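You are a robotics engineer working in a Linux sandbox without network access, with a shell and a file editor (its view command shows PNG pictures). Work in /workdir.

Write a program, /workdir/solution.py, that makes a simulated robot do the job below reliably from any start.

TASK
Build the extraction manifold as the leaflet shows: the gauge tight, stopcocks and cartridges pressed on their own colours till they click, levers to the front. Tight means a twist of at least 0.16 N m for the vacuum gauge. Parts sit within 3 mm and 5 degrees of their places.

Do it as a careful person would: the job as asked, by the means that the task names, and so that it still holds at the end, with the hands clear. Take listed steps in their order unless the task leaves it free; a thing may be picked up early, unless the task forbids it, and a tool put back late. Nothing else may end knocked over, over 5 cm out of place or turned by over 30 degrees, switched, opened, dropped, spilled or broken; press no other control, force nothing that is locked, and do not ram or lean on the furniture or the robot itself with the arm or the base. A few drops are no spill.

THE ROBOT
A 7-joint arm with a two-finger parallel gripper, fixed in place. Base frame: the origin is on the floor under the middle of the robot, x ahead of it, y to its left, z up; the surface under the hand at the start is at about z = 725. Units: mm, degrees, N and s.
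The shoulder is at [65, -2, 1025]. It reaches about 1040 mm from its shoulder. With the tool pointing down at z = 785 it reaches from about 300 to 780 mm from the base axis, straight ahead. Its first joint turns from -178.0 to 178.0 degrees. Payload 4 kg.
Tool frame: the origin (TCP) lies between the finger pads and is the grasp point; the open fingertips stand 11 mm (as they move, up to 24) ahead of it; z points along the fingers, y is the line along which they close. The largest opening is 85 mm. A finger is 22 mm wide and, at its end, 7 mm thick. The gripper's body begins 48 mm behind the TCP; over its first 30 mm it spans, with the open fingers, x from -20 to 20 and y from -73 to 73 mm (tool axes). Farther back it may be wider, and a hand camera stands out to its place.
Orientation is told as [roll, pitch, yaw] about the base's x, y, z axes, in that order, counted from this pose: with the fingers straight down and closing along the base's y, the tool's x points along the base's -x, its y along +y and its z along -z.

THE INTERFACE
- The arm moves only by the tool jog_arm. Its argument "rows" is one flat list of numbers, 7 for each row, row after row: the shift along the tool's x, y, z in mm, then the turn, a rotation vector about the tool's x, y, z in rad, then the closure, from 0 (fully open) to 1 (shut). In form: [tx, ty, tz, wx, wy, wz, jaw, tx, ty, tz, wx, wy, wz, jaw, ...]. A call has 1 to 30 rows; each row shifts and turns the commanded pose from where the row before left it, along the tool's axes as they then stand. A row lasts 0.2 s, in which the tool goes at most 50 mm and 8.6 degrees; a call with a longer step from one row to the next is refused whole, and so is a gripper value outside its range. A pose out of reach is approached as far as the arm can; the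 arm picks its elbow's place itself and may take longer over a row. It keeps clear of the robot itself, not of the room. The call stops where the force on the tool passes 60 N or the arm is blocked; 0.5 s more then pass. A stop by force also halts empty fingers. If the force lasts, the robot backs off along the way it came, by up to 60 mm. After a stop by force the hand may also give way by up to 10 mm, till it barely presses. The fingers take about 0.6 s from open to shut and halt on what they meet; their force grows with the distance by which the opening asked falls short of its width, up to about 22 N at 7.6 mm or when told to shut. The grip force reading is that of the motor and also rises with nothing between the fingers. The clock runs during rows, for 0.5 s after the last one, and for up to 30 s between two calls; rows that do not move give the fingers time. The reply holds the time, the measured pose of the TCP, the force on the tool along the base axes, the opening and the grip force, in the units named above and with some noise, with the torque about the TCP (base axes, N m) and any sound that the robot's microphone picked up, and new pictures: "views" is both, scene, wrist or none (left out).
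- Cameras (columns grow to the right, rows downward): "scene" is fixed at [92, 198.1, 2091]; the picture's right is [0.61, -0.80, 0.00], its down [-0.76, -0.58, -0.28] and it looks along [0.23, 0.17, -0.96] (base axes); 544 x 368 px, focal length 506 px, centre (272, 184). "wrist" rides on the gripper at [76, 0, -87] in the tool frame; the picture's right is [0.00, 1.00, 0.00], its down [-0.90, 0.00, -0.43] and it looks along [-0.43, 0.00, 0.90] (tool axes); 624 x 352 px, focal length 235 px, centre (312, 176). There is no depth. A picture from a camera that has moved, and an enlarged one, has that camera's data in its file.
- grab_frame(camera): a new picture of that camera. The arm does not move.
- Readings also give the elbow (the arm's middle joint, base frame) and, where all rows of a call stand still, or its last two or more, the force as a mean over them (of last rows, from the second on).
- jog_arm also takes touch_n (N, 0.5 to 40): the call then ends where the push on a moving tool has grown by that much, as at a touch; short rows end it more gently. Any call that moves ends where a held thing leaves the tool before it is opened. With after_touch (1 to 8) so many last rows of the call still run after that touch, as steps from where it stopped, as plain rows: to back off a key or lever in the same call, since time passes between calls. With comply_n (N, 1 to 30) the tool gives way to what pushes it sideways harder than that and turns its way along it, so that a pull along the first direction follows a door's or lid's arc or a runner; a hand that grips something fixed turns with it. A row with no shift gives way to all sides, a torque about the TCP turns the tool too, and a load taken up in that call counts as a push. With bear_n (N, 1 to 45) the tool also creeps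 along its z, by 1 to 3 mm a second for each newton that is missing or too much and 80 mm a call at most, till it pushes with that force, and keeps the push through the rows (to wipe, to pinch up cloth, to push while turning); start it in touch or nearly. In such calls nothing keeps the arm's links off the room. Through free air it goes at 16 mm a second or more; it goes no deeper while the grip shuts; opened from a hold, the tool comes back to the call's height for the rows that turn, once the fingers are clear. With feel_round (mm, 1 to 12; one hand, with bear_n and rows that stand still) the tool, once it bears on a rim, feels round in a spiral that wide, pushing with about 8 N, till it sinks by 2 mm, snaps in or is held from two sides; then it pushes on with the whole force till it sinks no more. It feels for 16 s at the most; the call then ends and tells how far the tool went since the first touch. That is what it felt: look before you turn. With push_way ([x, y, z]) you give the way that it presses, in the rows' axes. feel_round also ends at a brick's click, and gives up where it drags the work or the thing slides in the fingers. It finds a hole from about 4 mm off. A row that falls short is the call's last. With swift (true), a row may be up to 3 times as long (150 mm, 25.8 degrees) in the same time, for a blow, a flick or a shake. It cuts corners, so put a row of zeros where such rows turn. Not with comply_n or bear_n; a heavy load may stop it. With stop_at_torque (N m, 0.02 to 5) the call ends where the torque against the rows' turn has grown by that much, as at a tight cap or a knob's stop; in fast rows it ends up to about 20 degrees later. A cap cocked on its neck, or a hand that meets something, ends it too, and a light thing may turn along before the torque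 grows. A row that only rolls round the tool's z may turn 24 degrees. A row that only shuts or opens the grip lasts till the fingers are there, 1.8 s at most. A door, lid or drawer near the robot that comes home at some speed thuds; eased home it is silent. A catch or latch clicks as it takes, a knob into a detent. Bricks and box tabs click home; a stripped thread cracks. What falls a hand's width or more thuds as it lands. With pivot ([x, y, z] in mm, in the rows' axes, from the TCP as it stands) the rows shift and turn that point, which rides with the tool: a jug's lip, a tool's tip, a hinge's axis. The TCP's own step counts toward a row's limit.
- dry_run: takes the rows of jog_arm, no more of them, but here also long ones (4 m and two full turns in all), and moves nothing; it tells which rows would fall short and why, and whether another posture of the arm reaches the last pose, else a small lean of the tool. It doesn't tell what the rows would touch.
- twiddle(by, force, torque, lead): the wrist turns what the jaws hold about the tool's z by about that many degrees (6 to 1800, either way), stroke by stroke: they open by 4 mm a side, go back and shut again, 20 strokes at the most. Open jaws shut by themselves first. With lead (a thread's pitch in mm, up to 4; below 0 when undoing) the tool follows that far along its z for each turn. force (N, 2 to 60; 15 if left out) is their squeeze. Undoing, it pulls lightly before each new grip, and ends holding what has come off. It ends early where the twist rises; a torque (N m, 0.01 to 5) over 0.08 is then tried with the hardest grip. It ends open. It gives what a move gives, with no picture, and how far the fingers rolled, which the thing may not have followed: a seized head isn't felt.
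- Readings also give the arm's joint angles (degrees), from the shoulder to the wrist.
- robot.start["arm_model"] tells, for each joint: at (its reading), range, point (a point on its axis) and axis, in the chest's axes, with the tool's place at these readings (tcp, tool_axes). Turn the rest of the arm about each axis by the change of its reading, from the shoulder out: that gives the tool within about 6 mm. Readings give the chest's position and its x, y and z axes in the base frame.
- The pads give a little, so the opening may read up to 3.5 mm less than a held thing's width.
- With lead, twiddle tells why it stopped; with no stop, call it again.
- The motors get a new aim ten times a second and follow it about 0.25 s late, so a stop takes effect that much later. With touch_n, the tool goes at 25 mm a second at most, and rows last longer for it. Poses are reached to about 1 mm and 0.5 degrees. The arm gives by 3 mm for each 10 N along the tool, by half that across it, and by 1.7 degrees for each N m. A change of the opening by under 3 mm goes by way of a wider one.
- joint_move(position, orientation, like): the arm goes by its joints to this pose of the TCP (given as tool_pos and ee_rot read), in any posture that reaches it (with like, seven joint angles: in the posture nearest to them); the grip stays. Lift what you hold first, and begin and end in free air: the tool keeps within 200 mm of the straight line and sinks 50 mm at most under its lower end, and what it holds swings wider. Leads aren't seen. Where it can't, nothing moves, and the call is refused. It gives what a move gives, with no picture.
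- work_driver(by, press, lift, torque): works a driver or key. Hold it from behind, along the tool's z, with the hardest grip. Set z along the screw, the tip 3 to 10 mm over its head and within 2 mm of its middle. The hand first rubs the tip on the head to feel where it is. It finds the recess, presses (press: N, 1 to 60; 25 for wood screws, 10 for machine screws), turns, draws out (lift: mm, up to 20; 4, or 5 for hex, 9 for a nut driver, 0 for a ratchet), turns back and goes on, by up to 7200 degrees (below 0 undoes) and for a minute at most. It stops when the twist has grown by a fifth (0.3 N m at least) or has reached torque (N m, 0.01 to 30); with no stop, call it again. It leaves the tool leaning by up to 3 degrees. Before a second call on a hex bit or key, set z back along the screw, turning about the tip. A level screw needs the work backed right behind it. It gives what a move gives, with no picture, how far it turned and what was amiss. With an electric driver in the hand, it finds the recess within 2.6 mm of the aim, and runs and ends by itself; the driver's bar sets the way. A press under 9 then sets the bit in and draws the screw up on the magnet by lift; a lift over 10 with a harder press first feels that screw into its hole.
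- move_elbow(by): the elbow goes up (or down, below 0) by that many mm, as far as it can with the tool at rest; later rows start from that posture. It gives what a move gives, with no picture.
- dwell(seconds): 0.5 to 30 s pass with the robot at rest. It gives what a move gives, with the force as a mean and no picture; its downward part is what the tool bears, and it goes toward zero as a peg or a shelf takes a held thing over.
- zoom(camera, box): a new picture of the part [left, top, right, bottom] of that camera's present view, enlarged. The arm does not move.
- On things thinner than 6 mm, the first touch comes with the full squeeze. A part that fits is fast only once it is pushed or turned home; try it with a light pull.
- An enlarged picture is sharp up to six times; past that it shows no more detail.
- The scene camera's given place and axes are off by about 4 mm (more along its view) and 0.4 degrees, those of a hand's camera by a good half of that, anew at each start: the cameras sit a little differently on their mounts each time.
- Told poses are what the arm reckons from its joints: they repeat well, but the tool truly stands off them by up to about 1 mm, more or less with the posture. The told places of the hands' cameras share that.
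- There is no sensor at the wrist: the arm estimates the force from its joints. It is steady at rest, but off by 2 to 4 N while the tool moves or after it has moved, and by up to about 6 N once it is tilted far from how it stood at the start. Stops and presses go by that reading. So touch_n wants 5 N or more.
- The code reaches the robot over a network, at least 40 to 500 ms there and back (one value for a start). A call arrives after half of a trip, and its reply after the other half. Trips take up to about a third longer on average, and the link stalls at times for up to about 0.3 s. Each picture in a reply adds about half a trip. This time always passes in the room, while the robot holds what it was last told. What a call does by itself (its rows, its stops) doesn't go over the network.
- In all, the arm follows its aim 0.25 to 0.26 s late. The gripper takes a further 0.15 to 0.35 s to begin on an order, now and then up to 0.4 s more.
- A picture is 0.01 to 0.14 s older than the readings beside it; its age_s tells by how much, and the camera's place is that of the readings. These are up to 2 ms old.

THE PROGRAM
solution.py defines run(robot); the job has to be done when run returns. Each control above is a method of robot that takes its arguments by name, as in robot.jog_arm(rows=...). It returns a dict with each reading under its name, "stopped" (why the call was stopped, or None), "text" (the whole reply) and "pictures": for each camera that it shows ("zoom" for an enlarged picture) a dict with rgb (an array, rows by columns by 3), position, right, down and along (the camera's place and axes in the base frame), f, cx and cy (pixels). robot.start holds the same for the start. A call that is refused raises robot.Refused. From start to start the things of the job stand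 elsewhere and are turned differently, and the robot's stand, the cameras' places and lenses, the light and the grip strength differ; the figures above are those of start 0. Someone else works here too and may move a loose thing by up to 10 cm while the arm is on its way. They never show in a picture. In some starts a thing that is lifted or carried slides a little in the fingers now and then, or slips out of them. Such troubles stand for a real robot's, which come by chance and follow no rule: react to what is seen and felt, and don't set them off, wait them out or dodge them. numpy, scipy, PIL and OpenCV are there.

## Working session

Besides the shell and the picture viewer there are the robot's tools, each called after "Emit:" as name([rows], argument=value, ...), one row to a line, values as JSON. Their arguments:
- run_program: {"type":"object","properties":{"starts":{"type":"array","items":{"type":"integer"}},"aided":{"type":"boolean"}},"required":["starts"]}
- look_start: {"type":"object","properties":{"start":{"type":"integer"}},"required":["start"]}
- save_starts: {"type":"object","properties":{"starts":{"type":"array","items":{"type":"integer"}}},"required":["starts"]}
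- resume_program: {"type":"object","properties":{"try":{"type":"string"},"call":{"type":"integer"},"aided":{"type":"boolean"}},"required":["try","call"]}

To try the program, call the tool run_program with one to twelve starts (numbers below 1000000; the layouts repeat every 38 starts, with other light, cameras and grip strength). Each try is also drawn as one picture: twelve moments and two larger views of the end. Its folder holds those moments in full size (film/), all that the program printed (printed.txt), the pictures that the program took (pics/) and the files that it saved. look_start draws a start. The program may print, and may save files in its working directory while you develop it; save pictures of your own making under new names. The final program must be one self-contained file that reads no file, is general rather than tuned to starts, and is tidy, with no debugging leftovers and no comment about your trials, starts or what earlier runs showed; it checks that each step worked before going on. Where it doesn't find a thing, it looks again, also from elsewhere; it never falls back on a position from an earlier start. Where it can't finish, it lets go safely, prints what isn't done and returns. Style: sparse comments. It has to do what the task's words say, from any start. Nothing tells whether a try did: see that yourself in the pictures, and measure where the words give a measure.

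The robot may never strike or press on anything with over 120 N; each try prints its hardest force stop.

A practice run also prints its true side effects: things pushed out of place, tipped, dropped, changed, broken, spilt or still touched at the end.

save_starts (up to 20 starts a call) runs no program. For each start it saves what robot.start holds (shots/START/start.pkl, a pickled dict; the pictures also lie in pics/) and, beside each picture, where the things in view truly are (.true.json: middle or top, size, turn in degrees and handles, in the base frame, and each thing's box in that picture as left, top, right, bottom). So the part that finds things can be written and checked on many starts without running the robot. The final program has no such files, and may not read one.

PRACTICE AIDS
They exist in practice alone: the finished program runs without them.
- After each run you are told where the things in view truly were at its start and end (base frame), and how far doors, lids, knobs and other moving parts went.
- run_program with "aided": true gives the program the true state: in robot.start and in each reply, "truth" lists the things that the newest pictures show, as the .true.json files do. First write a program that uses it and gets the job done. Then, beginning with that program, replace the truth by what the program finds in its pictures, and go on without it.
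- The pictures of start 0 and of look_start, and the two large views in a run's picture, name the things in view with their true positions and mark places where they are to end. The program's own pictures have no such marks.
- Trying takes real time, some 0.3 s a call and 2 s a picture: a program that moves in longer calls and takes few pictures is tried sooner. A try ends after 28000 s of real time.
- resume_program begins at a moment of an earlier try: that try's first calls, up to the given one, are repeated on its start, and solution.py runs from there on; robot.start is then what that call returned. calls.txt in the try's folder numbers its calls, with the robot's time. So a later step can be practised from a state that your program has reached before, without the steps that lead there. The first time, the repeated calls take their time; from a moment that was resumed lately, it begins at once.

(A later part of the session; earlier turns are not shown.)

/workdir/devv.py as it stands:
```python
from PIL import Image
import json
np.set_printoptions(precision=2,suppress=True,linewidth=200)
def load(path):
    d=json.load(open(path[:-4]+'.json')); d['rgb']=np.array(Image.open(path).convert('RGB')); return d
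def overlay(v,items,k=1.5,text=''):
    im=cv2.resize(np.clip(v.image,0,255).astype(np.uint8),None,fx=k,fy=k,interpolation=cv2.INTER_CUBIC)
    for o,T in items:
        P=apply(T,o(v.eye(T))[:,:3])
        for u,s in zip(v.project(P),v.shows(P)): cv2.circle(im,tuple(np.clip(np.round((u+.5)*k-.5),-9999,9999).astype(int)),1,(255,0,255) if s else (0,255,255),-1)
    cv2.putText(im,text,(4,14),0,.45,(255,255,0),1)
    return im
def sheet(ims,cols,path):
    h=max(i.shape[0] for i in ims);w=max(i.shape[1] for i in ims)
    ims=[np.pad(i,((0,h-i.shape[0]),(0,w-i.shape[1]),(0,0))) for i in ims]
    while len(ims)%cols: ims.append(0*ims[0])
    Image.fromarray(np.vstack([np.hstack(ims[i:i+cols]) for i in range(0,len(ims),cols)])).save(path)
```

```bash
cd /workdir && cat src/b_arm.py && cat mk.py
```

```text
# ---------------------------------------------------------------- the arm

def fingertip(opening):
    """How far the fingertips stand ahead of the TCP."""
    return np.sqrt(57.5 ** 2 - (opening / 2 - 5.5) ** 2) - 33


def hand(point, heading, lean=0.0):
    """A tool pose. The camera is on the side `heading`, towards which the fingers lean."""
    return pose(*point, heading) @ nudge([0, 0, 0, 0, -lean, 0]) @ nudge([0, 0, 0, 180, 0, 0])


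def heading_of(tool):
    return bearing(tool[:2, 1]) + 90


def between(A, B, share):
    return A @ nudge(share * difference(A, B))


class Slipped(Trouble):
    """The held part has left the fingers."""


class Arm:
    def __init__(self, robot):
        self.robot = robot
        self.jaw = 0.0
        self.holding = False
        self.clicks = 0
        self.read(robot.start)
        self.aim = self.now
        model = robot.start["arm_model"]
        points = np.array(model["point"]) + robot.start["chest position"]
        self.shoulder = np.r_[points[0, :2], points[1, 2]]
        self.upper = np.linalg.norm(points[3] - points[1])
        self.fore = np.linalg.norm(points[5] - points[3])
        self.length = np.linalg.norm(np.subtract(model["tcp"], model["point"][5]))

    def read(self, reply):
        self.now = pose(*reply["tool_pos"])
        self.now[:3, :3] = Rotation.from_euler("xyz", reply["ee_rot"], degrees=True).as_matrix() * [-1, 1, -1]
        self.width = reply["gripper_width"]
        self.force = np.array(reply.get("mean force", reply["force"]))
        self.moment = np.array(reply["moment"])
        self.joints = reply["joint angles"]
        self.stopped = reply["stopped"]
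        heard = "".join(line for line in reply["text"].splitlines() if line.startswith("heard"))
        self.clicks += "snap" in heard or "click" in heard

    def call(self, control, **arguments):
        try:
            self.read(getattr(self.robot, control)(**arguments))
        except self.robot.Refused as refusal:
            raise Trouble(f"the arm refused a move: {refusal}") from None

    def wrist(self, tool):
        return tool[:3, 3] - self.length * tool[:3, 2] - self.shoulder

    def forearm(self, tool):
        """Its direction, with the elbow up."""
        wrist = self.wrist(tool)
        far = np.linalg.norm(wrist)
        bend = np.arccos(np.clip((far ** 2 + self.fore ** 2 - self.upper ** 2) / (2 * far * self.fore), -1, 1))
        rise = np.arcsin(wrist[2] / far) - bend
        return np.r_[np.cos(rise) * unit(wrist[:2]), np.sin(rise)]

    def wind(self, tool):
        """About the last joint's angle: 0 with the camera on the side away from the shoulder."""
        hinge = np.cross(self.forearm(tool), tool[:3, 2])
        x, y, _ = hinge @ tool[:3, :3] * np.sign(np.cross(self.wrist(tool), hinge)[2])
        return np.degrees(np.arctan2(x, -y))

    def spare(self, tool):
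        """About how much reach is left at a pose; below 0 it can't be taken."""
        far = np.linalg.norm(self.wrist(tool))
        fold = np.degrees(np.arccos(np.clip(self.forearm(tool) @ tool[:3, 2], -1, 1)))
        return min(self.upper + self.fore - 2 - far, far - 280, 4 * (114 - fold))

    def strain(self, tool):
        """How awkward a pose is; infinite where it can't be taken, or only with the wrist bent backward."""
        spare, wind = self.spare(tool), abs(self.wind(tool))
        forward = np.cross(unit(self.wrist(tool) * [1, 1, 0]), np.cross(self.forearm(tool), tool[:3, 2]))[2]
        if spare < 0 or wind > 162 + 2.6 * np.sqrt(spare) or forward < 0.1:
            return np.inf
        return max(0.0, 18 - spare) ** 2 / 12 + max(0.0, wind - 130) ** 2 / 150 + 40 * max(0.0, 0.3 - forward)

    def reachable(self, tool, spare=8.0):
        """The pose, leaning outward as far as it takes to reach it."""
        axis = np.cross(unit(np.r_[self.wrist(tool)[:2], 0]), [0, 0, 1])
        for lean in range(60):
            leant = tool @ nudge(np.r_[0, 0, 0, lean * axis @ tool[:3, :3]])
            if self.spare(leant) >= spare:
                return leant
        return tool

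    def follow(self, path, rest=2, **options):
        """Runs through poses, one to a row. Tells whether it got to the end."""
        path = list(path) + [path[-1]] * rest
        for first in range(0, len(path), 30):
            rows = []
            for T in path[first:first + 30]:
                step = difference(self.aim, T)
                rows += [*step[:3], *np.radians(step[3:]), self.jaw]
                self.aim = T
            self.call("jog_arm", rows=[round(float(x), 6) for x in rows], **options)
            miss = difference(self.aim, self.now)
            short = bool(self.stopped) or np.linalg.norm(miss[:3]) > 6 or np.linalg.norm(miss[3:]) > 2.5
            if "row's line" in (self.stopped or ""):
                self.aim = raised(self.aim, self.now[2, 3] - self.aim[2, 3])
            elif short or "feel_round" in options:
                self.aim = self.now
            if self.holding and (self.width < 3 or "left" in (self.stopped or "")):
                self.holding = False
                raise Slipped("it slipped out of the fingers")
            if short:
                return False
        if not options:
            self.aim = between(self.aim, self.now, 0.25)
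        return True

    def straight(self, A, B, step, turn=8.0):
        way = difference(A, B)
        n = int(max(np.linalg.norm(way[:3]) / step, np.linalg.norm(way[3:]) / turn)) + 1
        return [between(A, B, (i + 1) / n) for i in range(n)]

    def go(self, tool, step=30.0, rest=2, **options):
        return self.follow(self.straight(self.aim, tool, step), rest, **options)

    def align(self, tool, point, within=0.3, tries=4):
        """Goes to a pose and corrects, till a point that rides with the tool is over its place."""
        self.go(tool, 2.0)
        for _ in range(tries):
            miss = apply(self.now, point) - apply(tool, point)
            if np.hypot(*miss[:2]) < within and abs(miss[2]) < 1 and abs(wrap(heading_of(self.now) - heading_of(tool))) < 0.6 * within:
                break
            self.aim = between(self.aim, self.now, 0.7)
            self.follow([between(self.aim, tool, 0.5), tool])

    def route(self, tool, height):
        """Up to a height, across and down, turning the way that the wrist allows."""
        start = self.aim
        wind = self.joints[6] + wrap(self.wind(start) - self.joints[6])
        turn = self.wind(tool) - wind + wrap(bearing(self.wrist(tool)) - bearing(self.wrist(start)))
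        turn += wrap(heading_of(tool) - heading_of(start) - turn)
        A, B = (raised(T, max(0.0, height - T[2, 3])) for T in (start, tool))
        level = pose(*B[:3, 3], -turn) @ pose(*-B[:3, 3]) @ B
        n = int(max(np.linalg.norm(B[:3, 3] - A[:3, 3]) / 10, abs(turn) / 2)) + 2
        across = []
        for share in np.linspace(0, 1, n):
            T = between(A, level, share)
            out = T[:2, 3] - self.shoulder[:2]
            place = self.shoulder[:2] + unit(out) * max(np.linalg.norm(out), 340)
            across.append(pose(*place, T[2, 3], share * turn) @ pose(*-T[:3, 3]) @ T)
        spare = min(8.0, max(0.0, min(self.spare(start), self.spare(tool))))
        fine = [self.reachable(T, spare) for T in self.straight(start, A, 10) + across + self.straight(B, tool, 10)]
        corners = {len(self.straight(start, A, 10)), len(fine) - len(self.straight(B, tool, 10)) - 1}
        path, last = [], start
        for i, (T, ahead) in enumerate(zip(fine, fine[1:] + [None])):
            way = np.full(6, np.inf) if ahead is None or i in corners else difference(last, ahead)
            if np.linalg.norm(way[:3]) > 44 or np.linalg.norm(way[3:]) > 8.3:
                path += self.straight(last, T, 45, 8.4)
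                last = T
        return path

    def travel(self, tool, height):
        for attempt in range(3):
            if self.follow(self.route(tool, height)):
                return
            if np.linalg.norm(self.force) > 25 or "force" in (self.stopped or ""):
                raise Trouble("the hand met something on its way")
            self.call("move_elbow", by=200)
            if attempt:
                self.go(self.reachable(raised(self.now, max(0.0, height + 70 - self.now[2, 3]))))
                over = self.reachable(raised(tool, max(0.0, height + 70 - tool[2, 3])))
                angles = Rotation.from_matrix(over[:3, :3] * [-1, 1, -1]).as_euler("xyz", degrees=True)
                like = [bearing(self.wrist(over)), 45, 0, 70, 0, 65, np.clip(self.wind(over), -170, 170)]
                self.call("joint_move", position=over[:3, 3].tolist(), orientation=angles.tolist(),
                          like=[float(x) for x in like])
            self.aim = self.now
        raise Trouble("the arm can't get there")

    def grip(self, opening):
        self.holding = False
        self.jaw = float(np.clip(1 - opening / 85, 0, 1))
        self.call("jog_arm", rows=[0, 0, 0, 0, 0, 0, self.jaw] * 2)

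    def press(self, force, rows=6, **options):
        """Bears straight down."""
        down = (-self.aim[2, :3]).tolist()
        self.follow([self.aim] * rows, 0, bear_n=force, push_way=down, **options)


# ---------------------------------------------------------------- the cameras

class Eyes:
    def __init__(self, robot, arm):
        self.robot, self.arm = robot, arm
        pictures = robot.start["pictures"]
        self.gains = {name: white_balance(pictures[name]["rgb"]) for name in ("scene", "wrist")}
        self.whole = {name: View(pictures[name], self.gains[name]) for name in ("scene", "wrist")}
        self.seat = inv(arm.now) @ self.whole["wrist"].told
        self.mount = self.scene_error = np.eye(4)

    def look(self, camera, points=None, margin=10.0):
        """A new picture, enlarged round some points."""
        whole = self.whole[camera]
        whole.T = self.arm.now @ self.seat @ self.mount if camera == "wrist" else self.scene_error @ whole.told
        if points is None:
            picture = self.robot.grab_frame(camera=camera)["pictures"][camera]
        else:
            pixels = np.clip(whole.project(points), 0, whole.size)
            extent = np.ptp(pixels, axis=0) + 2 * margin * whole.scale(points.mean(0))
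            size = whole.size * np.clip((extent / whole.size).max(), 1 / 6, 1)
            corner = np.clip((pixels.min(0) + pixels.max(0) - size) / 2, 0, whole.size - size)
            box = np.r_[corner, np.minimum(corner + size, whole.size)]
            picture = self.robot.zoom(camera=camera, box=box.tolist())["pictures"]["zoom"]
        view = View(picture, self.gains[camera])
        if camera == "wrist":
            view.told[:3, 3] = (self.arm.now @ self.seat)[:3, 3]
            view.T = view.told @ self.mount
            view.blinds, view.linkage = self.fingers()
        else:
            view.T = self.scene_error @ view.told
        return view

    def fingers(self):
        half, tip = self.arm.width / 2 + 0.6, fingertip(self.arm.width)
        sides = [self.arm.now @ pose(yaw=side) for side in (0, 180)]
        pad = (-11, half, tip - 38), (11, half + 7.5, tip)
        back = (-9, half + 5, tip - 45), (9, half + 16, tip - 9)
        return ([(T, *box) for T in sides for box in (pad, back)] + [(self.arm.now, (-32, -40, -90), (32, 40, -50))],
                [(T, (-20, half + 3, -60), (20, 75, tip - 36)) for T in sides])
import sys,base64,pickle,glob,argparse
p=argparse.ArgumentParser();p.add_argument('--state');p.add_argument('--until');p.add_argument('--final',action='store_true');p.add_argument('--nopics',action='store_true');p.add_argument('--extra');p.add_argument('--at');p.add_argument('--call',type=int);p.add_argument('--skip',default='');a=p.parse_args()
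s=''.join(open(f).read() for f in sorted(glob.glob('src/*.py')))
if not a.final:
    st=base64.b64encode(open(a.state,'rb').read()).decode() if a.state else None
    arm=pickle.load(open('shots/0/start.pkl','rb'))['arm_model']
    s+=f"\nSTATE={st!r}\nAT={a.at!r}\nCALL={a.call!r}\nSKIP={a.skip!r}\nUNTIL={a.until!r}\nPICS={not a.nopics}\nARM={arm!r}\nDEVV={open('devv.py').read()!r}\n"+open('dev.py').read()
    if a.extra: s+=open(a.extra).read()
open('solution.py','w').write(s); compile(s,'solution.py','exec')
```

```bash
cd /workdir && sed -n 1,480p src/c_job.py
```

```text
# ---------------------------------------------------------------- the things

class Thing:
    def __init__(self, name, outline, *boxes):
        self.name, self.outline, self.boxes = name, outline, boxes
        self.height = max(high[2] for _, high in boxes)
        self.corners = np.array([corner for box in boxes for corner in itertools.product(*zip(*box))], float)

    def gripped(self, width, bite, gap, shape=None):
        """`width` is what the fingers close on, `bite` how far down they reach, `gap` their play when open."""
        self.width, self.bite, self.gap, self.shape = width, bite, gap, shape
        return self

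    def grasp(self, heading, lean=0.0, shift=0.0):
        """The tool's pose in the thing's frame."""
        s, c = abs(np.sin(np.radians(lean))), np.cos(np.radians(lean))
        depth = (self.bite / 2 - 11 * s) / c
        return hand((0, 0, self.height - self.bite / 2), heading, lean) @ pose(shift, 0, depth - fingertip(self.width))


def box(a, b, height):
    return (-a, -b, 0), (a, b, height)


TANK = Thing("tank", tank_outline, box(96, 40, 13), ((-99, -44, 0), (99, -34, 93)), ((-99, 34, 0), (99, 44, 93)),
             ((-99, -44, 0), (-90, 44, 93)), ((90, -44, 0), (99, 44, 93)),
             ((98, -44, 0), (166, 44, 3)), ((128, -18, 0), (164, 18, 42)), ((98, -6, 0), (130, 6, 30)))
TRAY = Thing("fittings stand", tray_outline, ((-84, -66, 0), (84, 74, 28)))
STAND = Thing("tube stand", stand_outline, box(84, 22, 26))
RACK = Thing("rack", rack_outline, box(89, 33, 8), box(86, 15, 37), box(8, 5, 71)).gripped(16, 22, 14)
LID = Thing("lid", lid_outline, box(98, 42, 14), box(84, 13, 28)).gripped(26, 11.5, 14)
GAUGE = Thing("gauge", gauge_outline, box(5, 5, 17), ((-19, -19, 17), (19, 19, 32))).gripped(40, 14.5, 12, gauge_shape)
TUBES = [Thing(f"tube {i + 1}", tube_outline, box(7.5, 7.5, 66)).gripped(16, 18, 11, tube_shape) for i in range(4)]
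STOPCOCKS = {c: Thing(f"{c} stopcock", stopcock_outline(c), box(6.5, 6.5, 34), ((-3, -16, 11), (3, 0, 31)))
             .gripped(13, 19, 11, stopcock_shape(c)) for c in PORTS}
CARTRIDGES = {c: Thing(f"{c} cartridge", cartridge_outline(c), box(7, 7, 66), ((-9, -9, 66), (9, 9, 70)))
              .gripped(19, 18, 10, cartridge_shape(c)) for c in PORTS}

LARGE = (TANK, TRAY, RACK, STAND, LID)
REVERSED = {RACK: pose(yaw=180), STAND: pose(yaw=180), TRAY: pose(0, 8, 0, 180)}
UPRIGHT = (3, 3, 0, 0, 0, 0)
SLIDING = (0, 1, 5, 0, 8, 0)
LEANS = (0, 4, 8, 12, 16, 20, 25, 30, 35)

GAUGE_SLOT = pose(0, 54, 19)
GAUGE_HOME = pose(146, 0, 33.2)
THREAD_TURN, THREAD_LENGTH = 1080, 3.8
RACK_HOME = pose(0, 0, 13)
LID_HOME = pose(0, 0, 87)


class OutOfReach(Trouble):
    """No grasp can be reached."""


def standing(thing):
    """The slack for fitting a large thing. Only the tank and the lid have edges crisp enough to tell their height."""
    return 8, 8, 1.5 * (thing in (TANK, LID)), 0, 0, 3


def distance_to(points, low, high):
    return np.linalg.norm(np.maximum(0, np.maximum(np.subtract(low, points), np.subtract(points, high))), axis=-1)


def extent(part, T, axis):
    """From where to where a round part at T reaches along an axis."""
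    ends = []
    for low, high in part.boxes:
        corners = np.array(list(itertools.product(*zip(low, high))), float)
        if low[0] == low[1]:
            corners[:, :2] = corners[:, :1] * unit(T[axis, :2])
        ends += list(apply(T, corners)[:, axis])
    return min(ends), max(ends)


def distinct(found, enough):
    """The best few of some sorted (pose, score), one for each place."""
    poses = []
    for T, score in found:
        if score > enough and len(poses) < 6 and all(np.linalg.norm((T - other)[:3, 3]) > 35 for other in poses):
            poses.append(T)
    return poses


# ---------------------------------------------------------------- finding and handling

class Hold:
    """Follows a part that may slide down between the pads, or swing about the line along which they close."""

    def __init__(self, part, outline, view, tool, T):
        self.pivot = pose(0, 0, part.height - part.bite / 2, heading_of(inv(T) @ tool))
        self.outline = carried(level_edges(outline), inv(self.pivot))
        self.swing = 1.0 if part in LARGE else 2.0
        seen = fit(view, self.outline, T @ self.pivot, SLIDING, (1.2, 0.8, 0.5))[0]
        self.bias, self.usual = inv(T) @ seen, agreement(view, self.outline, seen)
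        if np.abs(difference(self.pivot, self.bias)).max() > 4:
            self.bias = self.pivot

    def track(self, view, T):
        """The part's pose, last known as T."""
        last = T @ self.bias
        seen = fit(view, self.outline, last, SLIDING, (1.5, 0.8, 0.5))[0]
        score = agreement(view, self.outline, seen)
        for across, margin in ((0, 0.1), (8, 0.2)):
            if score < 0.8 * self.usual:
                slides = nudge([(x, 0, z, 0, turn, 0) for x in range(-across, across + 1, 2)
                                for z in range(-17, 10) for turn in range(-24, 25, 2)])
                other = fit(view, self.outline, best_of(view, self.outline, last @ slides, 1),
                            (across,) + SLIDING[1:], (1.5, 0.8, 0.5))[0]
                if agreement(view, self.outline, other) > score + margin:
                    seen, score = other, agreement(view, self.outline, other)
        way = difference(last, seen)
        moved = np.linalg.norm(way[:3]) > 1.2 or np.linalg.norm(way[3:]) > self.swing
        return seen @ inv(self.bias) if moved and score > 0.6 * self.usual else T


class Handler:
    """Keeps track of where things are, and moves them."""

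    def __init__(self, robot):
        self.arm = Arm(robot)
        self.eyes = Eyes(robot, self.arm)
        self.places = {}    # thing: its holder and its pose on that
        self.slots = {}     # small part: the place where it was kept
        self.goals = {}     # part: the place that it was last taken up for
        self.lost = {}      # part: the point where it was last known
        self.fast = set()   # the parts that have clicked home
        self.part = self.held = self.goal = self.hold = None

    def where(self, thing):
        if thing is None:
            return np.eye(4)
        holder, place = self.places[thing]
        return self.where(holder) @ place

    def note(self, thing, holder, T):
        self.places[thing] = holder, inv(self.where(holder)) @ T

    def seated(self, thing):
        """Whether the rack or the lid is in its place in or on the tank."""
        holder, place = self.places.get(thing, (None, None))
        return holder is TANK and place[2, 3] < TANK.height - 3

    def seen_at(self, thing, T):
        """Notes a large thing's pose. Once the lid is on, the tank goes with it."""
        holder, place = self.places.get(thing, (None, None))
        if self.seated(thing):
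            self.note(TANK, None, T @ inv(place))
        else:
            self.note(thing, holder, T)

    def lose(self, part):
        T = self.arm.now @ self.held if part is self.part else self.where(part)
        self.lost[part], self.part = apply(T, (0, 0, part.height / 2)), None
        del self.places[part]

    # -- finding things

    def recognise(self, thing, view, near, radius, slack):
        """A large thing's likeliest pose near a place, and how well it matches."""
        found = search(view, thing.outline, near[2, 3], near[:2, 3] - radius, near[:2, 3] + radius, 2.5, count=3)
        T, share = max((fit(view, thing.outline, T, slack, (5, 3, 2, 1.2, 0.8)) for T in found), key=lambda f: f[1])
        if thing is TRAY and GAUGE not in self.places:
            T = max((T, T @ REVERSED[TRAY]), key=lambda T: fit(view, gauge_outline, T @ GAUGE_SLOT, UPRIGHT)[1])
        elif thing in REVERSED and thing in self.places and T[:2, 0] @ self.where(thing)[:2, 0] < 0:
            T = T @ REVERSED[thing]
        return T, share

    def scene_views(self):
        """Pictures from the fixed camera, with the arm out of its way to one side after another."""
        scene = self.eyes.whole["scene"]
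        middle = bearing(scene.on_plane(scene.centre, BENCH) - self.arm.shoulder)
        yield self.eyes.look("scene")
        for swing in (-55, 40, -85, 0):
            place = apply(pose(*self.arm.shoulder[:2], 0, middle + swing), (430, 0, BENCH + 320))
            self.travel(hand(place, middle + swing + np.clip(self.arm.joints[6], -120, 120)))
            yield self.eyes.look("scene")

    def survey(self, things, levels=(BENCH,)):
        """Finds large things with the fixed camera."""
        missing, shoulder = list(things), self.arm.shoulder[:2]
        for view, enough in zip(self.scene_views(), (0.6, 0.55, 0.5, 0.45, 0.4)):
            corners = view.on_plane(view.size * [[0, 0], [1, 0], [0, 1], [1, 1]], BENCH)[:, :2]
            low, high = (np.clip(c, shoulder - 980, shoulder + 980) for c in (corners.min(0), corners.max(0)))
            for thing in list(missing):
                for z in levels:
                    near = search(view, thing.outline, z, low, high, count=1)[0]
                    closer = self.eyes.look("scene", apply(near, thing.corners), 45)
                    T, share = self.recognise(thing, closer, near, 50, (8, 8, 8, 0, 0, 3))
                    if share > enough and abs(T[2, 3] - z) < 45:
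                        self.seen_at(thing, pose(*closer.on_plane(closer.project(T[:3, 3]), z), yaw_of(T)))
                        missing.remove(thing)
                        break
            if not missing:
                return
        raise Trouble("not found: " + ", ".join(thing.name for thing in missing))

    def look(self, thing=None, T=None, margin=6.0):
        """A picture from the hand, enlarged round a thing."""
        points = thing and apply(self.where(thing) if T is None else T, thing.corners)
        view = self.eyes.look("wrist", points, margin)
        for other in self.places:
            if other is not thing and (other not in LARGE or other is self.part):
                T = self.arm.now @ self.held if other is self.part else self.where(other)
                view.blinds += [(T, *box) for box in other.boxes]
        return view

    def sight(self, thing):
        """Measures a large thing from where the hand is. Tells whether it was about where it was thought to be."""
        if thing is RACK and self.seated(RACK):
            return self.sight_deck()
        before, slack = self.where(thing), standing(thing)
        view = self.look(thing, margin=12)
        T, share = fit(view, thing.outline, before, slack)
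        for radius in (20, 150):
            if share < 0.65:
                other = self.recognise(thing, view if radius < 100 else self.look(), before, radius, slack)
                if other[1] > share + 0.05:
                    T, share = other
        if share < 0.45:
            self.survey([thing], [before[2, 3]])
            return False
        self.seen_at(thing, T)
        moved = difference(before, T)
        return np.hypot(*moved[:2]) < 25 and abs(moved[5]) < 8

    def sight_deck(self):
        """Measures the rack in the tank. Where it isn't as it was, looks for the tank from higher up."""
        if self.stands(RACK):
            return True
        self.overlook(self.where(TANK) @ pose(25), 260)
        self.sight(TANK)
        return False

    def showing(self, part):
        """The outline of what stands out of a part's holder."""
        holder, place = self.places[part]
        if holder in (TRAY, STAND):
            return above(part.outline, holder.height - 1 - place[2, 3])
        if holder is RACK:
            return above(part.outline, 40)
        return rack_deck_outline if part is RACK and self.seated(RACK) else part.outline

    def stands(self, part):
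        """Measures a part from where the hand is. Tells whether it stands where it was thought to."""
        before, view = self.where(part), self.look(part)
        slack = (2, 2, 1, 0, 0, 1) if part in LARGE else (2, 2, 0, 0, 0, 0)
        T, share = fit(view, self.showing(part), before, slack, (2.5, 1.5, 0.8))
        if share < 0.35 or np.linalg.norm(difference(before, T)[:3]) > 3:
            return False
        if part in STOPCOCKS.values() and part not in self.fast:
            T = find_lever(view, T, 180 if part in self.lost else 12)
        self.note(part, self.places[part][0], T)
        return True

    def expect(self, part):
        if not self.stands(part):
            self.lose(part)
            raise Trouble("it isn't where it should be")

    def overlook(self, T, height, heading=None):
        """Goes where the hand's camera has a good view of a place."""
        if heading is None:
            heading = bearing(T[:3, 3] - self.arm.shoulder) + np.clip(self.arm.joints[6], -120, 120)
        self.travel(self.arm.reachable(hand(T[:3, 3] + (0, 0, height), heading)))

    # -- moving about

    def obstacles(self, but=None):
        return [(self.where(thing), *box) for thing in self.places for box in thing.boxes
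                if thing not in (self.part, but)]

    def effort(self, tool, opening, obstacles):
        """How bad a pose is for the arm's reach and for the hand's room."""
        strain = self.arm.strain(tool)
        if strain == np.inf:
            return strain
        side = opening / 2 + 19
        balls = np.array([(85, 0, -97, 29), (50, 0, -110, 25), (60, 25, -150, 28), (60, -25, -150, 28),
                          (0, 0, -130, 48), (0, 0, -190, 48), (0, 20, -85, 38), (0, -20, -85, 38),
                          (0, 52, -62, 20), (0, -52, -62, 20), (0, side, -34, 16), (0, -side, -34, 16)])
        room = min((distance_to(apply(inv(T) @ tool, balls[:, :3]), low, high) - balls[:, 3]).min()
                   for T, low, high in obstacles)
        room = min(room, (apply(tool, balls[:, :3])[:, 2] - balls[:, 3]).min() - BENCH)
        return np.inf if room < -2 else strain + max(0.0, 12 - room) / 2

    def top(self):
        return max([BENCH + TANK.height] + [T[2, 3] + high[2] for T, _, high in self.obstacles()])

    def travel(self, tool):
        hang = 30.0
        if self.part:
            hang = max(hang, np.linalg.norm(self.held[:3, 3]) + (20 if self.part in LARGE else 4))
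        self.arm.travel(tool, self.top() + hang + 18)

    def choose(self, part, start, lift, target, options):
        """The easiest of several (grasp, place on the target, rise over that place, cost)."""
        obstacles, opening = self.obstacles(part), part.width + part.gap
        end = self.where(target)
        best, lowest, known = None, np.inf, {}

        def effort(tool, rise):
            key = (np.round(tool, 2) + 0).tobytes()
            if key not in known:
                known[key] = self.effort(tool, opening, obstacles) + self.arm.strain(raised(tool, rise))
            return known[key]

        for grasp, place, rise, cost in sorted(options, key=lambda option: option[3]):
            if cost >= lowest:
                break
            cost += effort(start @ grasp, lift)
            if cost < lowest:
                cost += effort(end @ place @ grasp, rise)
                cost += abs(self.arm.wind(end @ place @ grasp) - self.arm.wind(start @ grasp)) / 90
            if cost < lowest:
                best, lowest = (grasp, place), cost
        if best is None:
            raise OutOfReach("it is out of reach")
        return best

    # -- picking

    def pick(self, part, lift, target, options):
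        """Takes up a part, with a grasp that also suits one of its places on the target."""
        arm = self.arm
        arm.jaw = 1 - (part.width + part.gap) / 85
        for _ in range(4):
            grasp, place = self.choose(part, self.where(part), lift, target, options)
            self.travel(arm.reachable(raised(self.where(part) @ grasp, part.bite + 30), 3))
            if self.sight(part if part in LARGE else self.places[part][0]) and arm.spare(self.where(part) @ grasp) > 0:
                break
        else:
            raise Trouble("it doesn't stay in one place")
        if part not in LARGE:
            self.expect(part)
        start, shown = self.where(part), self.showing(part)
        self.close_on(start @ grasp, part.bite)
        start = arm.now @ pose(y=-apply(inv(arm.now) @ start, (0, 0, part.height))[1]) @ inv(arm.now) @ start
        view = self.look(part, start)
        seen, share = fit(view, shown, start, (2, 2, 0, 0, 0, 2 * (part in LARGE)), (2, 1.2, 0.6))
        if part in LARGE:
            start = seen
        if share < 0.3 or not part.width - 5 < arm.width < part.width + 2.5:
            raise Trouble("the fingers didn't get a proper hold")
        self.part, self.held, self.goal, arm.holding = part, inv(arm.now) @ start, (target, place), True
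        self.hold, self.goals[part] = Hold(part, shown, view, arm.now, start), self.goal
        arm.go(raised(arm.aim, lift), 8, 0)

    def close_on(self, tool, clear):
        """Comes down to a grasp from `clear` above it, and shuts the fingers."""
        arm = self.arm
        arm.go(raised(tool, clear + 6), 15, 0)
        arm.align(raised(tool, clear + 3), (0, 0, 20), 0.7, 2)
        if not arm.go(tool, 3, touch_n=9) and arm.now[2, 3] > tool[2, 3] + 2.5:
            raise Trouble("the fingers met something")
        arm.grip(0)

    def check_hold(self):
        """Measures how far the part has slid in the fingers since it was taken."""
        T = self.arm.now @ self.held
        view = self.eyes.look("wrist", apply(T, self.part.corners), 8)
        self.held = inv(self.arm.now) @ self.hold.track(view, T)
        return view

    # -- placing

    def tool_for(self, goal):
        return goal @ inv(self.held)

    def short_of(self, goal):
        return (self.arm.now @ self.held)[2, 3] - goal[2, 3]

    def bring(self, hover):
        """Carries the held part over its place, and measures where that is."""
        target, place = self.goal
        for _ in range(4):
            self.travel(self.arm.reachable(self.tool_for(self.where(target) @ hover @ place), 3))
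            if self.sight(target):
                return self.where(target) @ place
        raise Trouble(f"the {target.name} doesn't stay in one place")

    def lower(self, goal, depth):
        """Lowers the held part into an opening that is `depth` deep, till it touches."""
        arm, tool = self.arm, self.tool_for(goal)
        arm.go(arm.reachable(raised(tool, depth + 8), 0), 12, 0)
        arm.align(raised(tool, depth + 3), self.held[:3, 3], 0.4, 3)
        path = arm.straight(arm.aim, raised(tool, depth - 3), 1.0)
        arm.follow(path + arm.straight(path[-1], raised(tool, -3), 1.0 + depth / 25), 0, touch_n=7)

    def insert(self, goal, depth, within=3.0):
        arm = self.arm
        self.lower(goal, depth)
        if self.short_of(goal) > max(within - 1, depth - 4):
            arm.press(9, feel_round=4)
            arm.go(raised(arm.aim, -3 - max(0.0, self.short_of(goal))), 1.0 + depth / 25, 0, touch_n=7)
        if self.short_of(goal) > within:
            raise Trouble("it doesn't go down into its place")

    def release(self, rise=30):
        arm, part = self.arm, self.part
        self.places[part], self.part = self.goal, None
        arm.grip(arm.width + part.gap)
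        arm.go(arm.reachable(raised(arm.aim, part.bite + 4), 0), 8, 0)
        arm.go(arm.reachable(raised(arm.aim, rise), 3))

    def put_back(self):
        self.goal, origin = self.places[self.part], self.where(self.part)
        self.travel(self.arm.reachable(self.tool_for(raised(origin, 45)), 3))
        self.insert(origin, 25, 6)
        self.release()

    def back_off(self):
        """Gets the hand empty and up into free air. A part that may be fast already is let go where it is."""
        arm = self.arm
        if arm.holding:
            target, place = self.goal
            if np.linalg.norm(difference(self.where(target) @ place, arm.now @ self.held)[:3]) > 4:
                with suppress(Trouble):
                    self.put_back()
        if arm.holding:
            with suppress(Trouble):
                arm.go(raised(arm.aim, BENCH - arm.aim[2, 3]), 4, 0, touch_n=7)
        if self.part:
            self.lose(self.part)
        if arm.jaw == 1:
            arm.grip(arm.width + 12)
        self.travel(arm.reachable(raised(arm.now, max(5.0, BENCH + 220 - arm.now[2, 3]))))

    # -- things that are hard to reach

    def fetch(self, part, headings, leans, homes, rise):
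        """Takes up the rack or the lid. Where one grasp doesn't do, it rests across the tank for another."""
        options = [(part.grasp(h, lean), home, rise, lean) for h in headings for lean in leans for home in homes]
        options += [(part.grasp(h, lean), pose(0, 0, TANK.height, yaw), 20, 60 + lean + abs(yaw % 180 - 90) / 10)
                    for h in headings for lean in LEANS for yaw in range(0, 360, 15) if 30 < yaw % 180 < 150]
        for _ in range(8):
            try:
                self.pick(part, 20, TANK, options)
            except OutOfReach:
                self.pull(part, headings)
                continue
            if self.goal[1][2, 3] < TANK.height:
                return
            self.insert(self.bring_large(20), 2, 6)
            self.release()
        raise Trouble("it stays out of reach")

    def bring_large(self, rise, aside=0.0):
        goal = self.bring(pose(0, aside, 130 - self.goal[1][2, 3]))
        self.arm.go(self.arm.reachable(self.tool_for(raised(goal, rise + 10)), 0))
        self.check_hold()
        return goal

    def pull(self, part, headings):
        """Draws the rack or the lid a step nearer, with shut fingers hooked behind its ridge."""
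        arm = self.arm
        for _ in range(3):
            self.overlook(self.where(part), 150, bearing(self.where(part)[:3, 3] - arm.shoulder))
            if self.sight(part):
                break
        T = self.where(part)
        if T[:3, 1] @ (T[:3, 3] - arm.shoulder) < 0:
            T = T @ pose(yaw=180)
        (a, b, floor), (_, ridge, top) = part.boxes[0][1], part.boxes[1][1]
        obstacles, rim = self.obstacles(part), rectangle(0, 0, floor, a, b, EITHER, 15)[:, :3]
        plans = []
        for x, lean in itertools.product((-65, 65) if part is RACK else (-65, 0, 65), range(15, 56, 5)):
            behind_ridge = ridge + 7 + 10 * np.tan(np.radians(lean))
            hook = T @ hand((x, behind_ridge, top - 10), 90, lean) @ pose(11, 0, -fingertip(0))
            end = pose(*-57 * T[:3, 1]) @ hook
            shift = 50 / (1 + (x / 80) ** 2)
            after = T @ pose(0, -shift, 0, -np.degrees(shift * x / 80 ** 2))
            room = min(distance_to(apply(inv(at) @ after, rim), low, high).min() for at, low, high in obstacles)
            spare = max(arm.spare(after @ part.grasp(h, 30)) for h in headings)
            plans.append((self.effort(hook, 0, obstacles) + self.effort(end, 0, obstacles) + lean / 4
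                          + 8 * max(0.0, 12 - room) - min(spare, 25), hook, end))
        cost, hook, end = min(plans, key=lambda plan: plan[0])
        if cost == np.inf:
```

```bash
cd /workdir && sed -n 480,940p src/c_job.py
```

```text
        if cost == np.inf:
            raise Trouble("it is out of reach")
        arm.jaw = 0.98
        self.travel(arm.reachable(raised(hook, 25), 0))
        arm.align(raised(hook, 14), (0, 0, 20), 1.5, 1)
        if arm.go(hook, 4, 0, touch_n=10):
            arm.go(end, 5, 0, touch_n=25)
        arm.go(arm.reachable(pose(*2 * T[:2, 1], 30) @ arm.aim, 0), 10)


# ---------------------------------------------------------------- parts that have fallen

class Rescuer(Handler):
    def regain(self, part):
        """Finds a lost part. Unless it stands on the manifold, it is made ready to be picked again."""
        haunts = [known[part] for known in (self.goals, self.slots) if part in known]
        for _ in range(6):
            if any(self.stands_at(part, *haunt) for haunt in haunts):
                break
            if part in LARGE:
                self.survey([part], (BENCH, BENCH + TANK.height))
                break
            T = self.seek(part)
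            holders = [holder for holder, place in haunts
                       if tilt_of(T) < 10 and np.linalg.norm((self.where(holder) @ place - T)[:3, 3]) < 6]
            if holders:
                self.note(part, holders[0], T)
                break
            self.fast.discard(part)
            self.set_right(part, T)
        else:
            raise Trouble("it can't be stood up")
        del self.lost[part]

    def stands_at(self, part, holder, place):
        T = self.where(holder) @ place
        if np.hypot(*(T[:2, 3] - self.lost[part][:2])) > 120:
            return False
        for _ in range(3):
            self.overlook(self.where(holder) @ place, part.height + 75)
            if part in LARGE or self.sight(holder):
                break
        self.places[part] = holder, place
        if not self.stands(part):
            del self.places[part]
        return part in self.places

    # -- seeking

    def peer(self, camera, points, margin):
        """A picture in which the known parts don't count."""
        view = self.eyes.look(camera, np.array(points), margin)
        for thing in self.places:
            if thing not in LARGE or camera == "wrist":
                more = -2 if thing in LARGE else 3 if camera == "wrist" else 6
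                view.blinds += [(self.where(thing), np.subtract(low, more), np.add(high, more)) for low, high in thing.boxes]
        return view

    def leads(self, part, shape):
        """Lines of sight, each as a point and a direction, on which a lost part may lie."""
        last, scene = np.r_[self.lost[part][:2], BENCH + 20], self.eyes.whole["scene"]
        yield last, ABOVE
        tiles = sorted((last + (x, y, 0) for x, y in itertools.product(range(-810, 811, 270), repeat=2)),
                       key=lambda tile: np.linalg.norm(tile - last))
        tiles = [tile for tile in tiles if np.hypot(*(tile - self.arm.shoulder)[:2]) < 1000
                 and scene.shows(tile + arc(0, 0, 0, 120, EITHER)[:, :3]).any()]
        for _ in itertools.islice(self.scene_views(), 1, 3):
            for tile in tiles:
                for T in distinct(spot(self.peer("scene", [tile], 175), shape, tile, 150, 4), 0.45):
                    closer = self.peer("scene", [T[:3, 3]], 70)
                    for T in distinct(spot(closer, shape, T[:3, 3], 30), 0.6):
                        yield T[:3, 3], closer.T[:3, 3] - T[:3, 3]
        for point in last + np.array([(0, 0, 0), (90, 90, 0), (90, -90, 0), (-90, -90, 0), (-90, 90, 0)]):
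            self.view_from(point, 260)
            view = self.peer("wrist", [point], 130)
            for T in distinct(spot(view, shape, point, 110, 3), 0.6):
                yield T[:3, 3], view.T[:3, 3] - T[:3, 3]

    def view_from(self, point, height, other_eye=None):
        """Goes over a point, with the camera on a side from which little hides it, and away from an earlier one."""
        arm, obstacles = self.arm, self.obstacles()
        out = (point - arm.shoulder)[:2]
        over = np.r_[arm.shoulder[:2] + unit(out) * np.clip(np.linalg.norm(out), 340, 850), max(point[2] + height, self.top() + 45)]
        ring = point + arc(0, 0, 3, 15, EITHER)[:, :3]

        def cost(tool):
            eye = (tool @ self.eyes.seat)[:3, 3]
            hidden = np.any([behind(apply(inv(T), eye), apply(inv(T), ring), *box) for T, *box in obstacles], 0).mean()
            close = 0.0 if other_eye is None else max(0.0, 115 - np.hypot(*(eye - other_eye)[:2])) / 60
            return hidden + close + abs(arm.wind(tool) - arm.joints[6]) / 2000

        self.travel(min((arm.reachable(hand(over, bearing(out) + wind)) for wind in range(-140, 141, 20)), key=cost))

    def seek(self, part):
        """A lost part's pose, from two pictures by the hand's camera."""
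        middle = pose(z=part.height / 2)
        shape, tried = carried(part.shape, inv(middle)), []
        for point, way in self.leads(part, shape):
            points = [point + way * (BENCH + height - point[2]) / way[2] for height in (12, 40, 75, 120, 150)]
            if any(np.linalg.norm(points[0] - earlier) < 15 for earlier in tried[1:]):
                continue
            tried.append(points[0])
            points[1:] = [p for p in points[1:] if self.room(p) < 45]
            self.view_from(points[0], 150)
            first = self.peer("wrist", points, 65)
            found = sorted((f for p in points for f in spot(first, shape, p, 45)), key=lambda f: -f[1])[:5]
            if found[0][1] < 0.5:
                continue
            self.view_from(found[0][0][:3, 3], 110, first.T[:3, 3])
            second = self.peer("wrist", [found[0][0][:3, 3]], 60)
            T, score = max((triangulate(first, second, shape, T) for T, _ in found), key=lambda f: f[1])
            if score > 0.5:
                turns = [T @ inv(middle) @ pose(yaw=yaw) for yaw in range(0, 360, 5 if part in STOPCOCKS.values() else 360)]
                return max(turns, key=lambda T: contrast(first, lever_shape, T) + contrast(second, lever_shape, T))
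        raise Trouble("it can't be found")

    # -- standing a part up

    def room(self, points):
        return np.min([distance_to(apply(inv(T), points), *box) for T, *box in self.obstacles()], 0)

    def side_grasps(self, part, T):
        """Ways to take a fallen part across its upper end, or else from end to end: (grasp, cost)."""
        obstacles, dip = self.obstacles(), min(part.width / 2, 8) - 0.7
        for heading, lean in itertools.product(bearing(T[:3, 2]) + np.arange(0, 360, 30), range(-40, 61, 5)):
            along = abs(hand((0, 0, 0), heading)[:3, 1] @ T[:3, 2])
            if 0.2 < along < 0.97:
                continue
            tool = hand(apply(T, (0, 0, 0.79 * part.height)), heading, lean)
            low, high = extent(part, inv(tool) @ T, 1)
            tip = fingertip(high - low)
            tool = raised(tool @ pose(0, (low + high) / 2, 11 - tip), 11 * (abs(tool[2, 0]) + abs(tool[2, 2])) - dip)
            half = (high - low + part.gap) / 2
            fingers = [(x, side * (half + y), tip - z) for x in (-11, 0, 11) for side in (-1, 1)
                       for y, z in ((0, 0), (8, 0), (16, 12), (0, 30), (20, 35))]
            room = [self.room(apply(raised(tool, rise), fingers)).min() for rise in (3, 12, 30)]
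            if min(room) > 0:
                yield inv(T) @ tool, self.effort(tool, 2 * half, obstacles) + 20 * along + max(0.0, 6 - room[1]) + abs(lean) / 10

    def clearing(self, near):
        """A bare place on the bench, as a pose whose x is a way from which the hand can come at it slantwise."""
        known = np.vstack([apply(self.where(thing), thing.corners) for thing in LARGE] + [self.bench])[:, :2]
        grid = np.mgrid[-1000:1000:20, -1000:1000:20].reshape(2, -1).T
        grid = np.array([(*p, BENCH + 8) for p in grid[Delaunay(known).find_simplex(grid) >= 0]])
        costs = np.linalg.norm(grid - near, axis=1) / 60 + np.maximum(0, 95 - self.room(grid)) / 3
        obstacles, plans = self.obstacles(), []
        for i in np.argsort(costs)[:200]:
            for way in bearing(grid[i] - self.arm.shoulder) + np.array([-80, 80]):
                effort = self.effort(hand(grid[i], way + 180, 50) @ pose(z=-20), 40, obstacles)
                plans.append((pose(*grid[i, :2], BENCH, way), -costs[i] - effort))
        for T in distinct(sorted(plans, key=lambda plan: -plan[1]), -np.inf):
            self.overlook(T, self.top() + 60 - BENCH)
            image, seen = self.eyes.look("wrist", T[None, :3, 3], 80).plan(T[:2, 3] - 45, (45, 45), 2, BENCH)
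            if np.linalg.norm(slopes(image, LIGHT, 1.0, 0.04), axis=2)[seen].max() < 0.7 or np.linalg.norm(T[:3, 3] - near) < 70:
                return T
        raise Trouble("there is no room to turn it")

    def set_right(self, part, T):
        """Stands a fallen part in its slot. Where no grasp allows that, lays it on the bench so that one will."""
        arm, (holder, slot) = self.arm, self.slots[part]
        grasps = [(grasp, cost) for grasp, cost in self.side_grasps(part, T) if cost < np.inf]
        if not grasps:
            raise Trouble("it lies where the fingers can't get at it")
        try:
            grasp, place = self.choose(part, T, 20, holder, [
                (grasp, slot @ pose(yaw=yaw), 35, cost + (180 - tilt_of(grasp)) / 4)
                for grasp, cost in grasps if tilt_of(grasp) > 125 for yaw in range(0, 360, 15)])
            self.overlook(self.where(holder) @ slot, part.height + 75)
            self.sight(holder)
        except OutOfReach:
            holder, clearing, options = None, self.clearing(T[:3, 3]), []
            for (grasp, cost), lean in itertools.product(grasps, range(-40, 71, 5)):
                lie = hand((0, 0, 0), 0, lean) @ inv(grasp)
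                lie = pose(yaw=-bearing(lie[:3, 2])) @ pose(*-apply(lie, (0, 0, part.height / 2))) @ lie
                if tilt_of(lie) > 45:
                    askew = abs(tilt_of(lie) - (48 if part is GAUGE else 90))
                    options += [(grasp, clearing @ pose(0, 0, -extent(part, lie, 2)[0], yaw) @ lie, 20,
                                 cost + askew + abs(yaw) / 5) for yaw in (0, 15, -15, 180)]
            grasp, place = self.choose(part, T, 20, None, options)
        width = np.ptp(extent(part, inv(grasp), 1))
        arm.jaw = max(0.0, 1 - (width + part.gap) / 85)
        self.travel(arm.reachable(raised(T @ grasp, 45), 3))
        self.close_on(T @ grasp, 25)
        if arm.width < min(width, part.width) - 6:
            raise Trouble("the fingers didn't get a proper hold")
        self.note(part, None, T)
        self.part, self.held, self.goal, arm.holding = part, inv(arm.now) @ T, (holder, place), True
        self.held[1, 3] = inv(grasp)[1, 3] if arm.width > width - 4 else 0
        arm.go(raised(arm.aim, 20), 5, 0)
        goal = self.where(holder) @ place
        self.travel(arm.reachable(self.tool_for(raised(goal, 45)), 3))
        if holder:
            T = arm.now @ self.held
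            T, share = fit(self.look(part, T), part.shape, T, (1.5, 1.5, 3, 4, 4, 0), (4, 2.5, 1.5, 1))
            if share > 0.35:
                self.held = inv(arm.now) @ T
            self.insert(goal, holder.height - slot[2, 3])
        else:
            arm.go(self.tool_for(raised(goal, 12)), 10, 0)
            arm.go(self.tool_for(raised(goal, -8)), 2, 0, touch_n=7)
        self.release()
        self.lose(part)


# ---------------------------------------------------------------- the leaflet's steps

class Job(Rescuer):
    turned = 0.0

    def find_things(self):
        """Finds the large things, and the seat of the hand's camera from three views of the tank."""
        self.survey(LARGE)
        views, poses, surveyed = [], [], self.where(TANK)
        self.bench = np.vstack([apply(self.where(thing), thing.corners) for thing in LARGE])
        out = bearing(self.where(TANK)[:3, 3] - self.arm.shoulder)
        for wind in np.array([115, 0, -115]) * np.sign(self.arm.joints[6] or 1):
            self.overlook(self.where(TANK) @ pose(25), 215, out + wind)
            if not self.sight(TANK):
                raise Trouble("the tank has moved")
            views.append(self.look(TANK, margin=12))
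            poses.append(self.where(TANK))
        mount, tank, miss = calibrate(views, poses, tank_outline)
        if miss > 1.0:
            raise Trouble("the views of the tank don't agree")
        self.eyes.mount, self.eyes.scene_error = mount, pose(*(tank - surveyed)[:2, 3])
        self.note(TANK, None, tank)
        self.places.update({tube: (STAND, pose(x, 0, 5)) for tube, x in zip(TUBES, ROW)})

    def read_tray(self):
        """Notes which colour stands where in the fittings stand, and where the levers point."""
        for _ in range(3):
            self.overlook(self.where(TRAY) @ pose(0, -10), 160, yaw_of(self.where(TRAY)) + 90)
            if self.sight(TRAY):
                break
        tray = self.where(TRAY)
        view = self.eyes.look("wrist", apply(tray, [(x, y, z) for x in (-75, 75) for y, z in ((-66, 54), (10, 28))]), 4)
        self.places[GAUGE] = TRAY, GAUGE_SLOT
        for parts, y, z, radius, band in ((STOPCOCKS, -48.3, 20, 6, 28), (CARTRIDGES, 0, 3, 7.5, 36)):
            slots = [tray @ pose(x, y, z) for x in ROW]
            tints = []
            for T in slots:
                ring = arc(0, 0, band, radius, EITHER, 9, np.radians(bearing(view.eye(T))), 0.7)[:, :3]
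                tints.append(unit(np.median(view.colours(apply(T, ring)), axis=0)))
            order = max(itertools.permutations(PORTS), key=lambda o: sum(t @ HUES[c] for t, c in zip(tints, o)))
            for colour, T in zip(order, slots):
                if parts is STOPCOCKS:
                    T = find_lever(view, fit(view, parts[colour].outline, T, (2, 2, 0, 0, 0, 0), (2, 1))[0], 60)
                self.note(parts[colour], TRAY, T)
        self.slots = {part: place for part, place in self.places.items() if part not in LARGE}

    def gauge_strokes(self):
        """The hand's first heading, the span through which it can turn the gauge, and its lean."""
        home = (self.where(TANK) @ GAUGE_HOME)[:3, 3]
        out, obstacles = bearing(home - self.arm.shoulder), self.obstacles(GAUGE)
        plans = []
        for lean in LEANS:
            def free(wind):
                tool = pose(*home) @ GAUGE.grasp(out + wind, lean)
                return self.effort(tool, 50, obstacles) < np.inf and self.arm.spare(raised(tool, 15)) > 5

            runs = [list(run) for fine, run in itertools.groupby(range(-140, 141, 10), free) if fine]
            plans += [(out + run[-1], run[-1] - run[0], lean) for run in runs if len(run) > 4]
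        if not plans:
            raise Trouble("the gauge's block is out of reach")
        return max(plans, key=lambda plan: min(plan[1], 120) + plan[1] / 100 - plan[2])

    def set_gauge(self):
        first, _, lean = self.gauge_strokes()
        first -= yaw_of(self.where(TANK))
        self.pick(GAUGE, 14, TANK, [(GAUGE.grasp(h, lean), GAUGE_HOME @ pose(0, 0, THREAD_LENGTH, first - h), 15, 0)
                                    for h in range(0, 360, 15)])
        goal = self.bring(pose(z=85))
        self.check_hold()
        self.insert(goal, 4.6, 2.8)
        self.turned = 0.0

    def fit_gauge(self):
        if self.places[GAUGE][0] is not TANK:
            self.set_gauge()
        self.tighten_gauge()

    def tighten_gauge(self):
        arm = self.arm
        first, span, lean = self.gauge_strokes()
        home = pose(*(self.where(TANK) @ GAUGE_HOME)[:3, 3])

        def start():
            return raised(home @ GAUGE.grasp(first, lean), THREAD_LENGTH * max(0.0, 1 - self.turned / THREAD_TURN))

        def swung(tool, angle):
            return home @ pose(yaw=-angle) @ inv(home) @ tool

        def twists(angle):
            """The readings while the hand turns on in small steps."""
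            readings = []
            for more in (3, 6, 9, 12):
                arm.go(swung(start(), angle + more), rest=1)
                readings.append(arm.moment[2])
            return np.array(readings)

        if not self.part:
            arm.jaw = 1 - 52 / 85
            self.travel(arm.reachable(raised(start(), 20), 3))
            arm.go(start(), 3, touch_n=9)
        while self.turned < THREAD_TURN + 600:
            if not self.part:
                arm.align(start(), (0, 0, 20), 0.7, 2)
                arm.grip(0)
            if arm.width < GAUGE.width - 5:
                self.lose(GAUGE)
                raise Trouble("it isn't on its block")
            sink = THREAD_LENGTH / THREAD_TURN * np.clip(THREAD_TURN - self.turned, 0, span)
            shares = np.linspace(0, 1, int(span / 8) + 2)
            stroke = [raised(swung(arm.aim, span * share), -1 - sink * share) for share in shares]
            free = arm.follow(stroke, 0, stop_at_torque=0.3)
            angle = span if free else np.clip((first - heading_of(arm.now) + 10) % 360 - 10, 0, span)
            self.turned += max(angle, 10)
            self.places[GAUGE], self.part = (TANK, GAUGE_HOME), None
            arm.grip(50)
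            if not free or self.turned > THREAD_TURN:
                angle = max(0, angle - 26)
                arm.follow([swung(start(), angle + more) for more in (20, 13, 6, 0)])
                idle = twists(angle).mean()
                arm.grip(0)
                twist = twists(angle + 12) - idle
                arm.grip(52)
                angle += 24
                if self.turned > 0.8 * THREAD_TURN and (twist.mean() > 0.2 or twist.max() > 0.32):
                    arm.go(arm.reachable(raised(arm.aim, 15), 0), 8, 0)
                    return
            arm.follow([swung(start(), a) for a in np.linspace(angle, 0, int(angle / 8) + 2)])
        self.turned = THREAD_TURN
        raise Trouble("it doesn't come tight")

    def fit_rack(self):
        if self.seated(RACK):
            return
        self.fetch(RACK, (90, 270), LEANS[:3], (RACK_HOME, RACK_HOME @ pose(yaw=180)), 95)
        self.insert(self.bring_large(90), 80)
        self.release(40)
        self.expect(RACK)

    def fit_tube(self, tube, x):
        if self.places[tube][0] is RACK:
            return
        options = []
        for side, lean in itertools.product((0, 180), LEANS[:7]):
            off_handle = 3.0 * np.sign(x) * (1 if side == 0 else -1) * (abs(x) < 30)
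            options += [(tube.grasp(h, lean, off_handle), pose(x, 0, 3, side - h), 45, lean) for h in range(0, 360, 15)]
        self.pick(tube, 26, RACK, options)
        goal = self.bring(pose(z=92))
        self.check_hold()
        self.insert(goal, 34)
        self.release()
        self.expect(tube)

    def fit_lid(self):
        if self.seated(LID):
            return
        self.fetch(LID, (0, 180), LEANS, [LID_HOME], 20)
        # The lid would hide the tank, so it waits beside it while that is measured.
        aside = 100 * np.sign(apply(inv(self.where(TANK)), self.arm.shoulder)[1])
        self.insert(self.bring_large(16, aside), 6)
        self.release(50)
        self.expect(LID)

    def plug(self, goal):
        """Presses the held part home till it clicks."""
        arm, part = self.arm, self.part
        clicks = arm.clicks
        self.lower(goal, 8)
        if arm.clicks == clicks:
            arm.press(15, 8)
        if arm.clicks == clicks:
            arm.press(20, feel_round=4)
        if arm.clicks == clicks:
            self.check_hold()
            if self.short_of(goal) > 2:
                raise Trouble("it doesn't click home")
        else:
            arm.press(12, 3)
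        self.fast.add(part)
        self.release()
        self.expect(part)

    def fit_stopcock(self, colour):
        part = STOPCOCKS[colour]
        if part in self.fast:
            return
        self.pick(part, 12, LID, [(part.grasp(h, lean), pose(PORTS[colour], 0, 20), 12, abs(lean) + h / 6)
                                  for h in (90, 270) for lean in LEANS[:6] + (-4, -8, -12)])
        goal = self.bring(pose(z=30))
        self.check_lever(goal)
        self.plug(goal)

    def check_lever(self, goal):
        """Measures how a stopcock has turned in the fingers, with its white lever against the lid's coloured field."""
        arm, lever = self.arm, np.array([0, -13.5, 30.7])

        def spin(turn):
            self.held, self.hold.bias = self.held @ pose(yaw=turn), pose(yaw=-turn) @ self.hold.bias

        spin(heading_of(inv(self.held)) % 180 - 90)
        for _ in range(3):
            before = self.held
            ray = lever - (inv(self.held) @ self.eyes.seat)[:3, 3]
            spot = lever - ray * (lever[2] + 26) / ray[2]
            arm.go(arm.reachable(self.tool_for(goal @ pose(-spot[0], -27.5 - spot[1], 20)), 0), 15)
            view = self.check_hold()
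            if np.allclose(before, self.held):
                break
        T = fit(view, above(self.part.outline, 32), arm.now @ self.held, (1, 1, 0, 0, 0, 0), (1, 0.5))[0]
        turn = difference(T, find_lever(view, T, 20))[5]
        if abs(turn) > 1.8:
            spin(turn)

    def fit_cartridge(self, colour):
        part = CARTRIDGES[colour]
        if part in self.fast:
            return
        self.pick(part, 29, LID, [
            (part.grasp(h, lean), pose(PORTS[colour], 0, 46, side - h), 12, lean + 3 * abs(np.cos(np.radians(side))))
            for lean in LEANS[:6] for h in range(0, 360, 30) for side in range(0, 360, 30)])
        goal = self.bring(pose(z=30))
        self.check_hold()
        self.plug(goal)

    def steps(self):
        return ([("finding the things", self.find_things), ("reading the colours", self.read_tray),
                 ("gauge", self.fit_gauge), ("rack", self.fit_rack)]
                + [(tube.name, partial(self.fit_tube, tube, x)) for tube, x in zip(TUBES, ROW)]
                + [("lid", self.fit_lid)]
                + [(f"{c} stopcock", partial(self.fit_stopcock, c)) for c in PORTS]
                + [(f"{c} cartridge", partial(self.fit_cartridge, c)) for c in PORTS])

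    def attempt(self, name, step):
        for _ in range(5):
            try:
                for part in list(self.lost):
                    self.regain(part)
                step()
                return True
            except Trouble as trouble:
                print(f"{name}: {trouble}")
                with suppress(Trouble):
                    self.back_off()
        return False


def run(robot):
    job = Job(robot)
    steps = job.steps()
    while steps and job.attempt(*steps[0]):
        steps.pop(0)
    with suppress(Trouble):
        job.back_off()
    print("Not done: " + ", ".join(name for name, _ in steps) if steps else "The manifold is built.")
```

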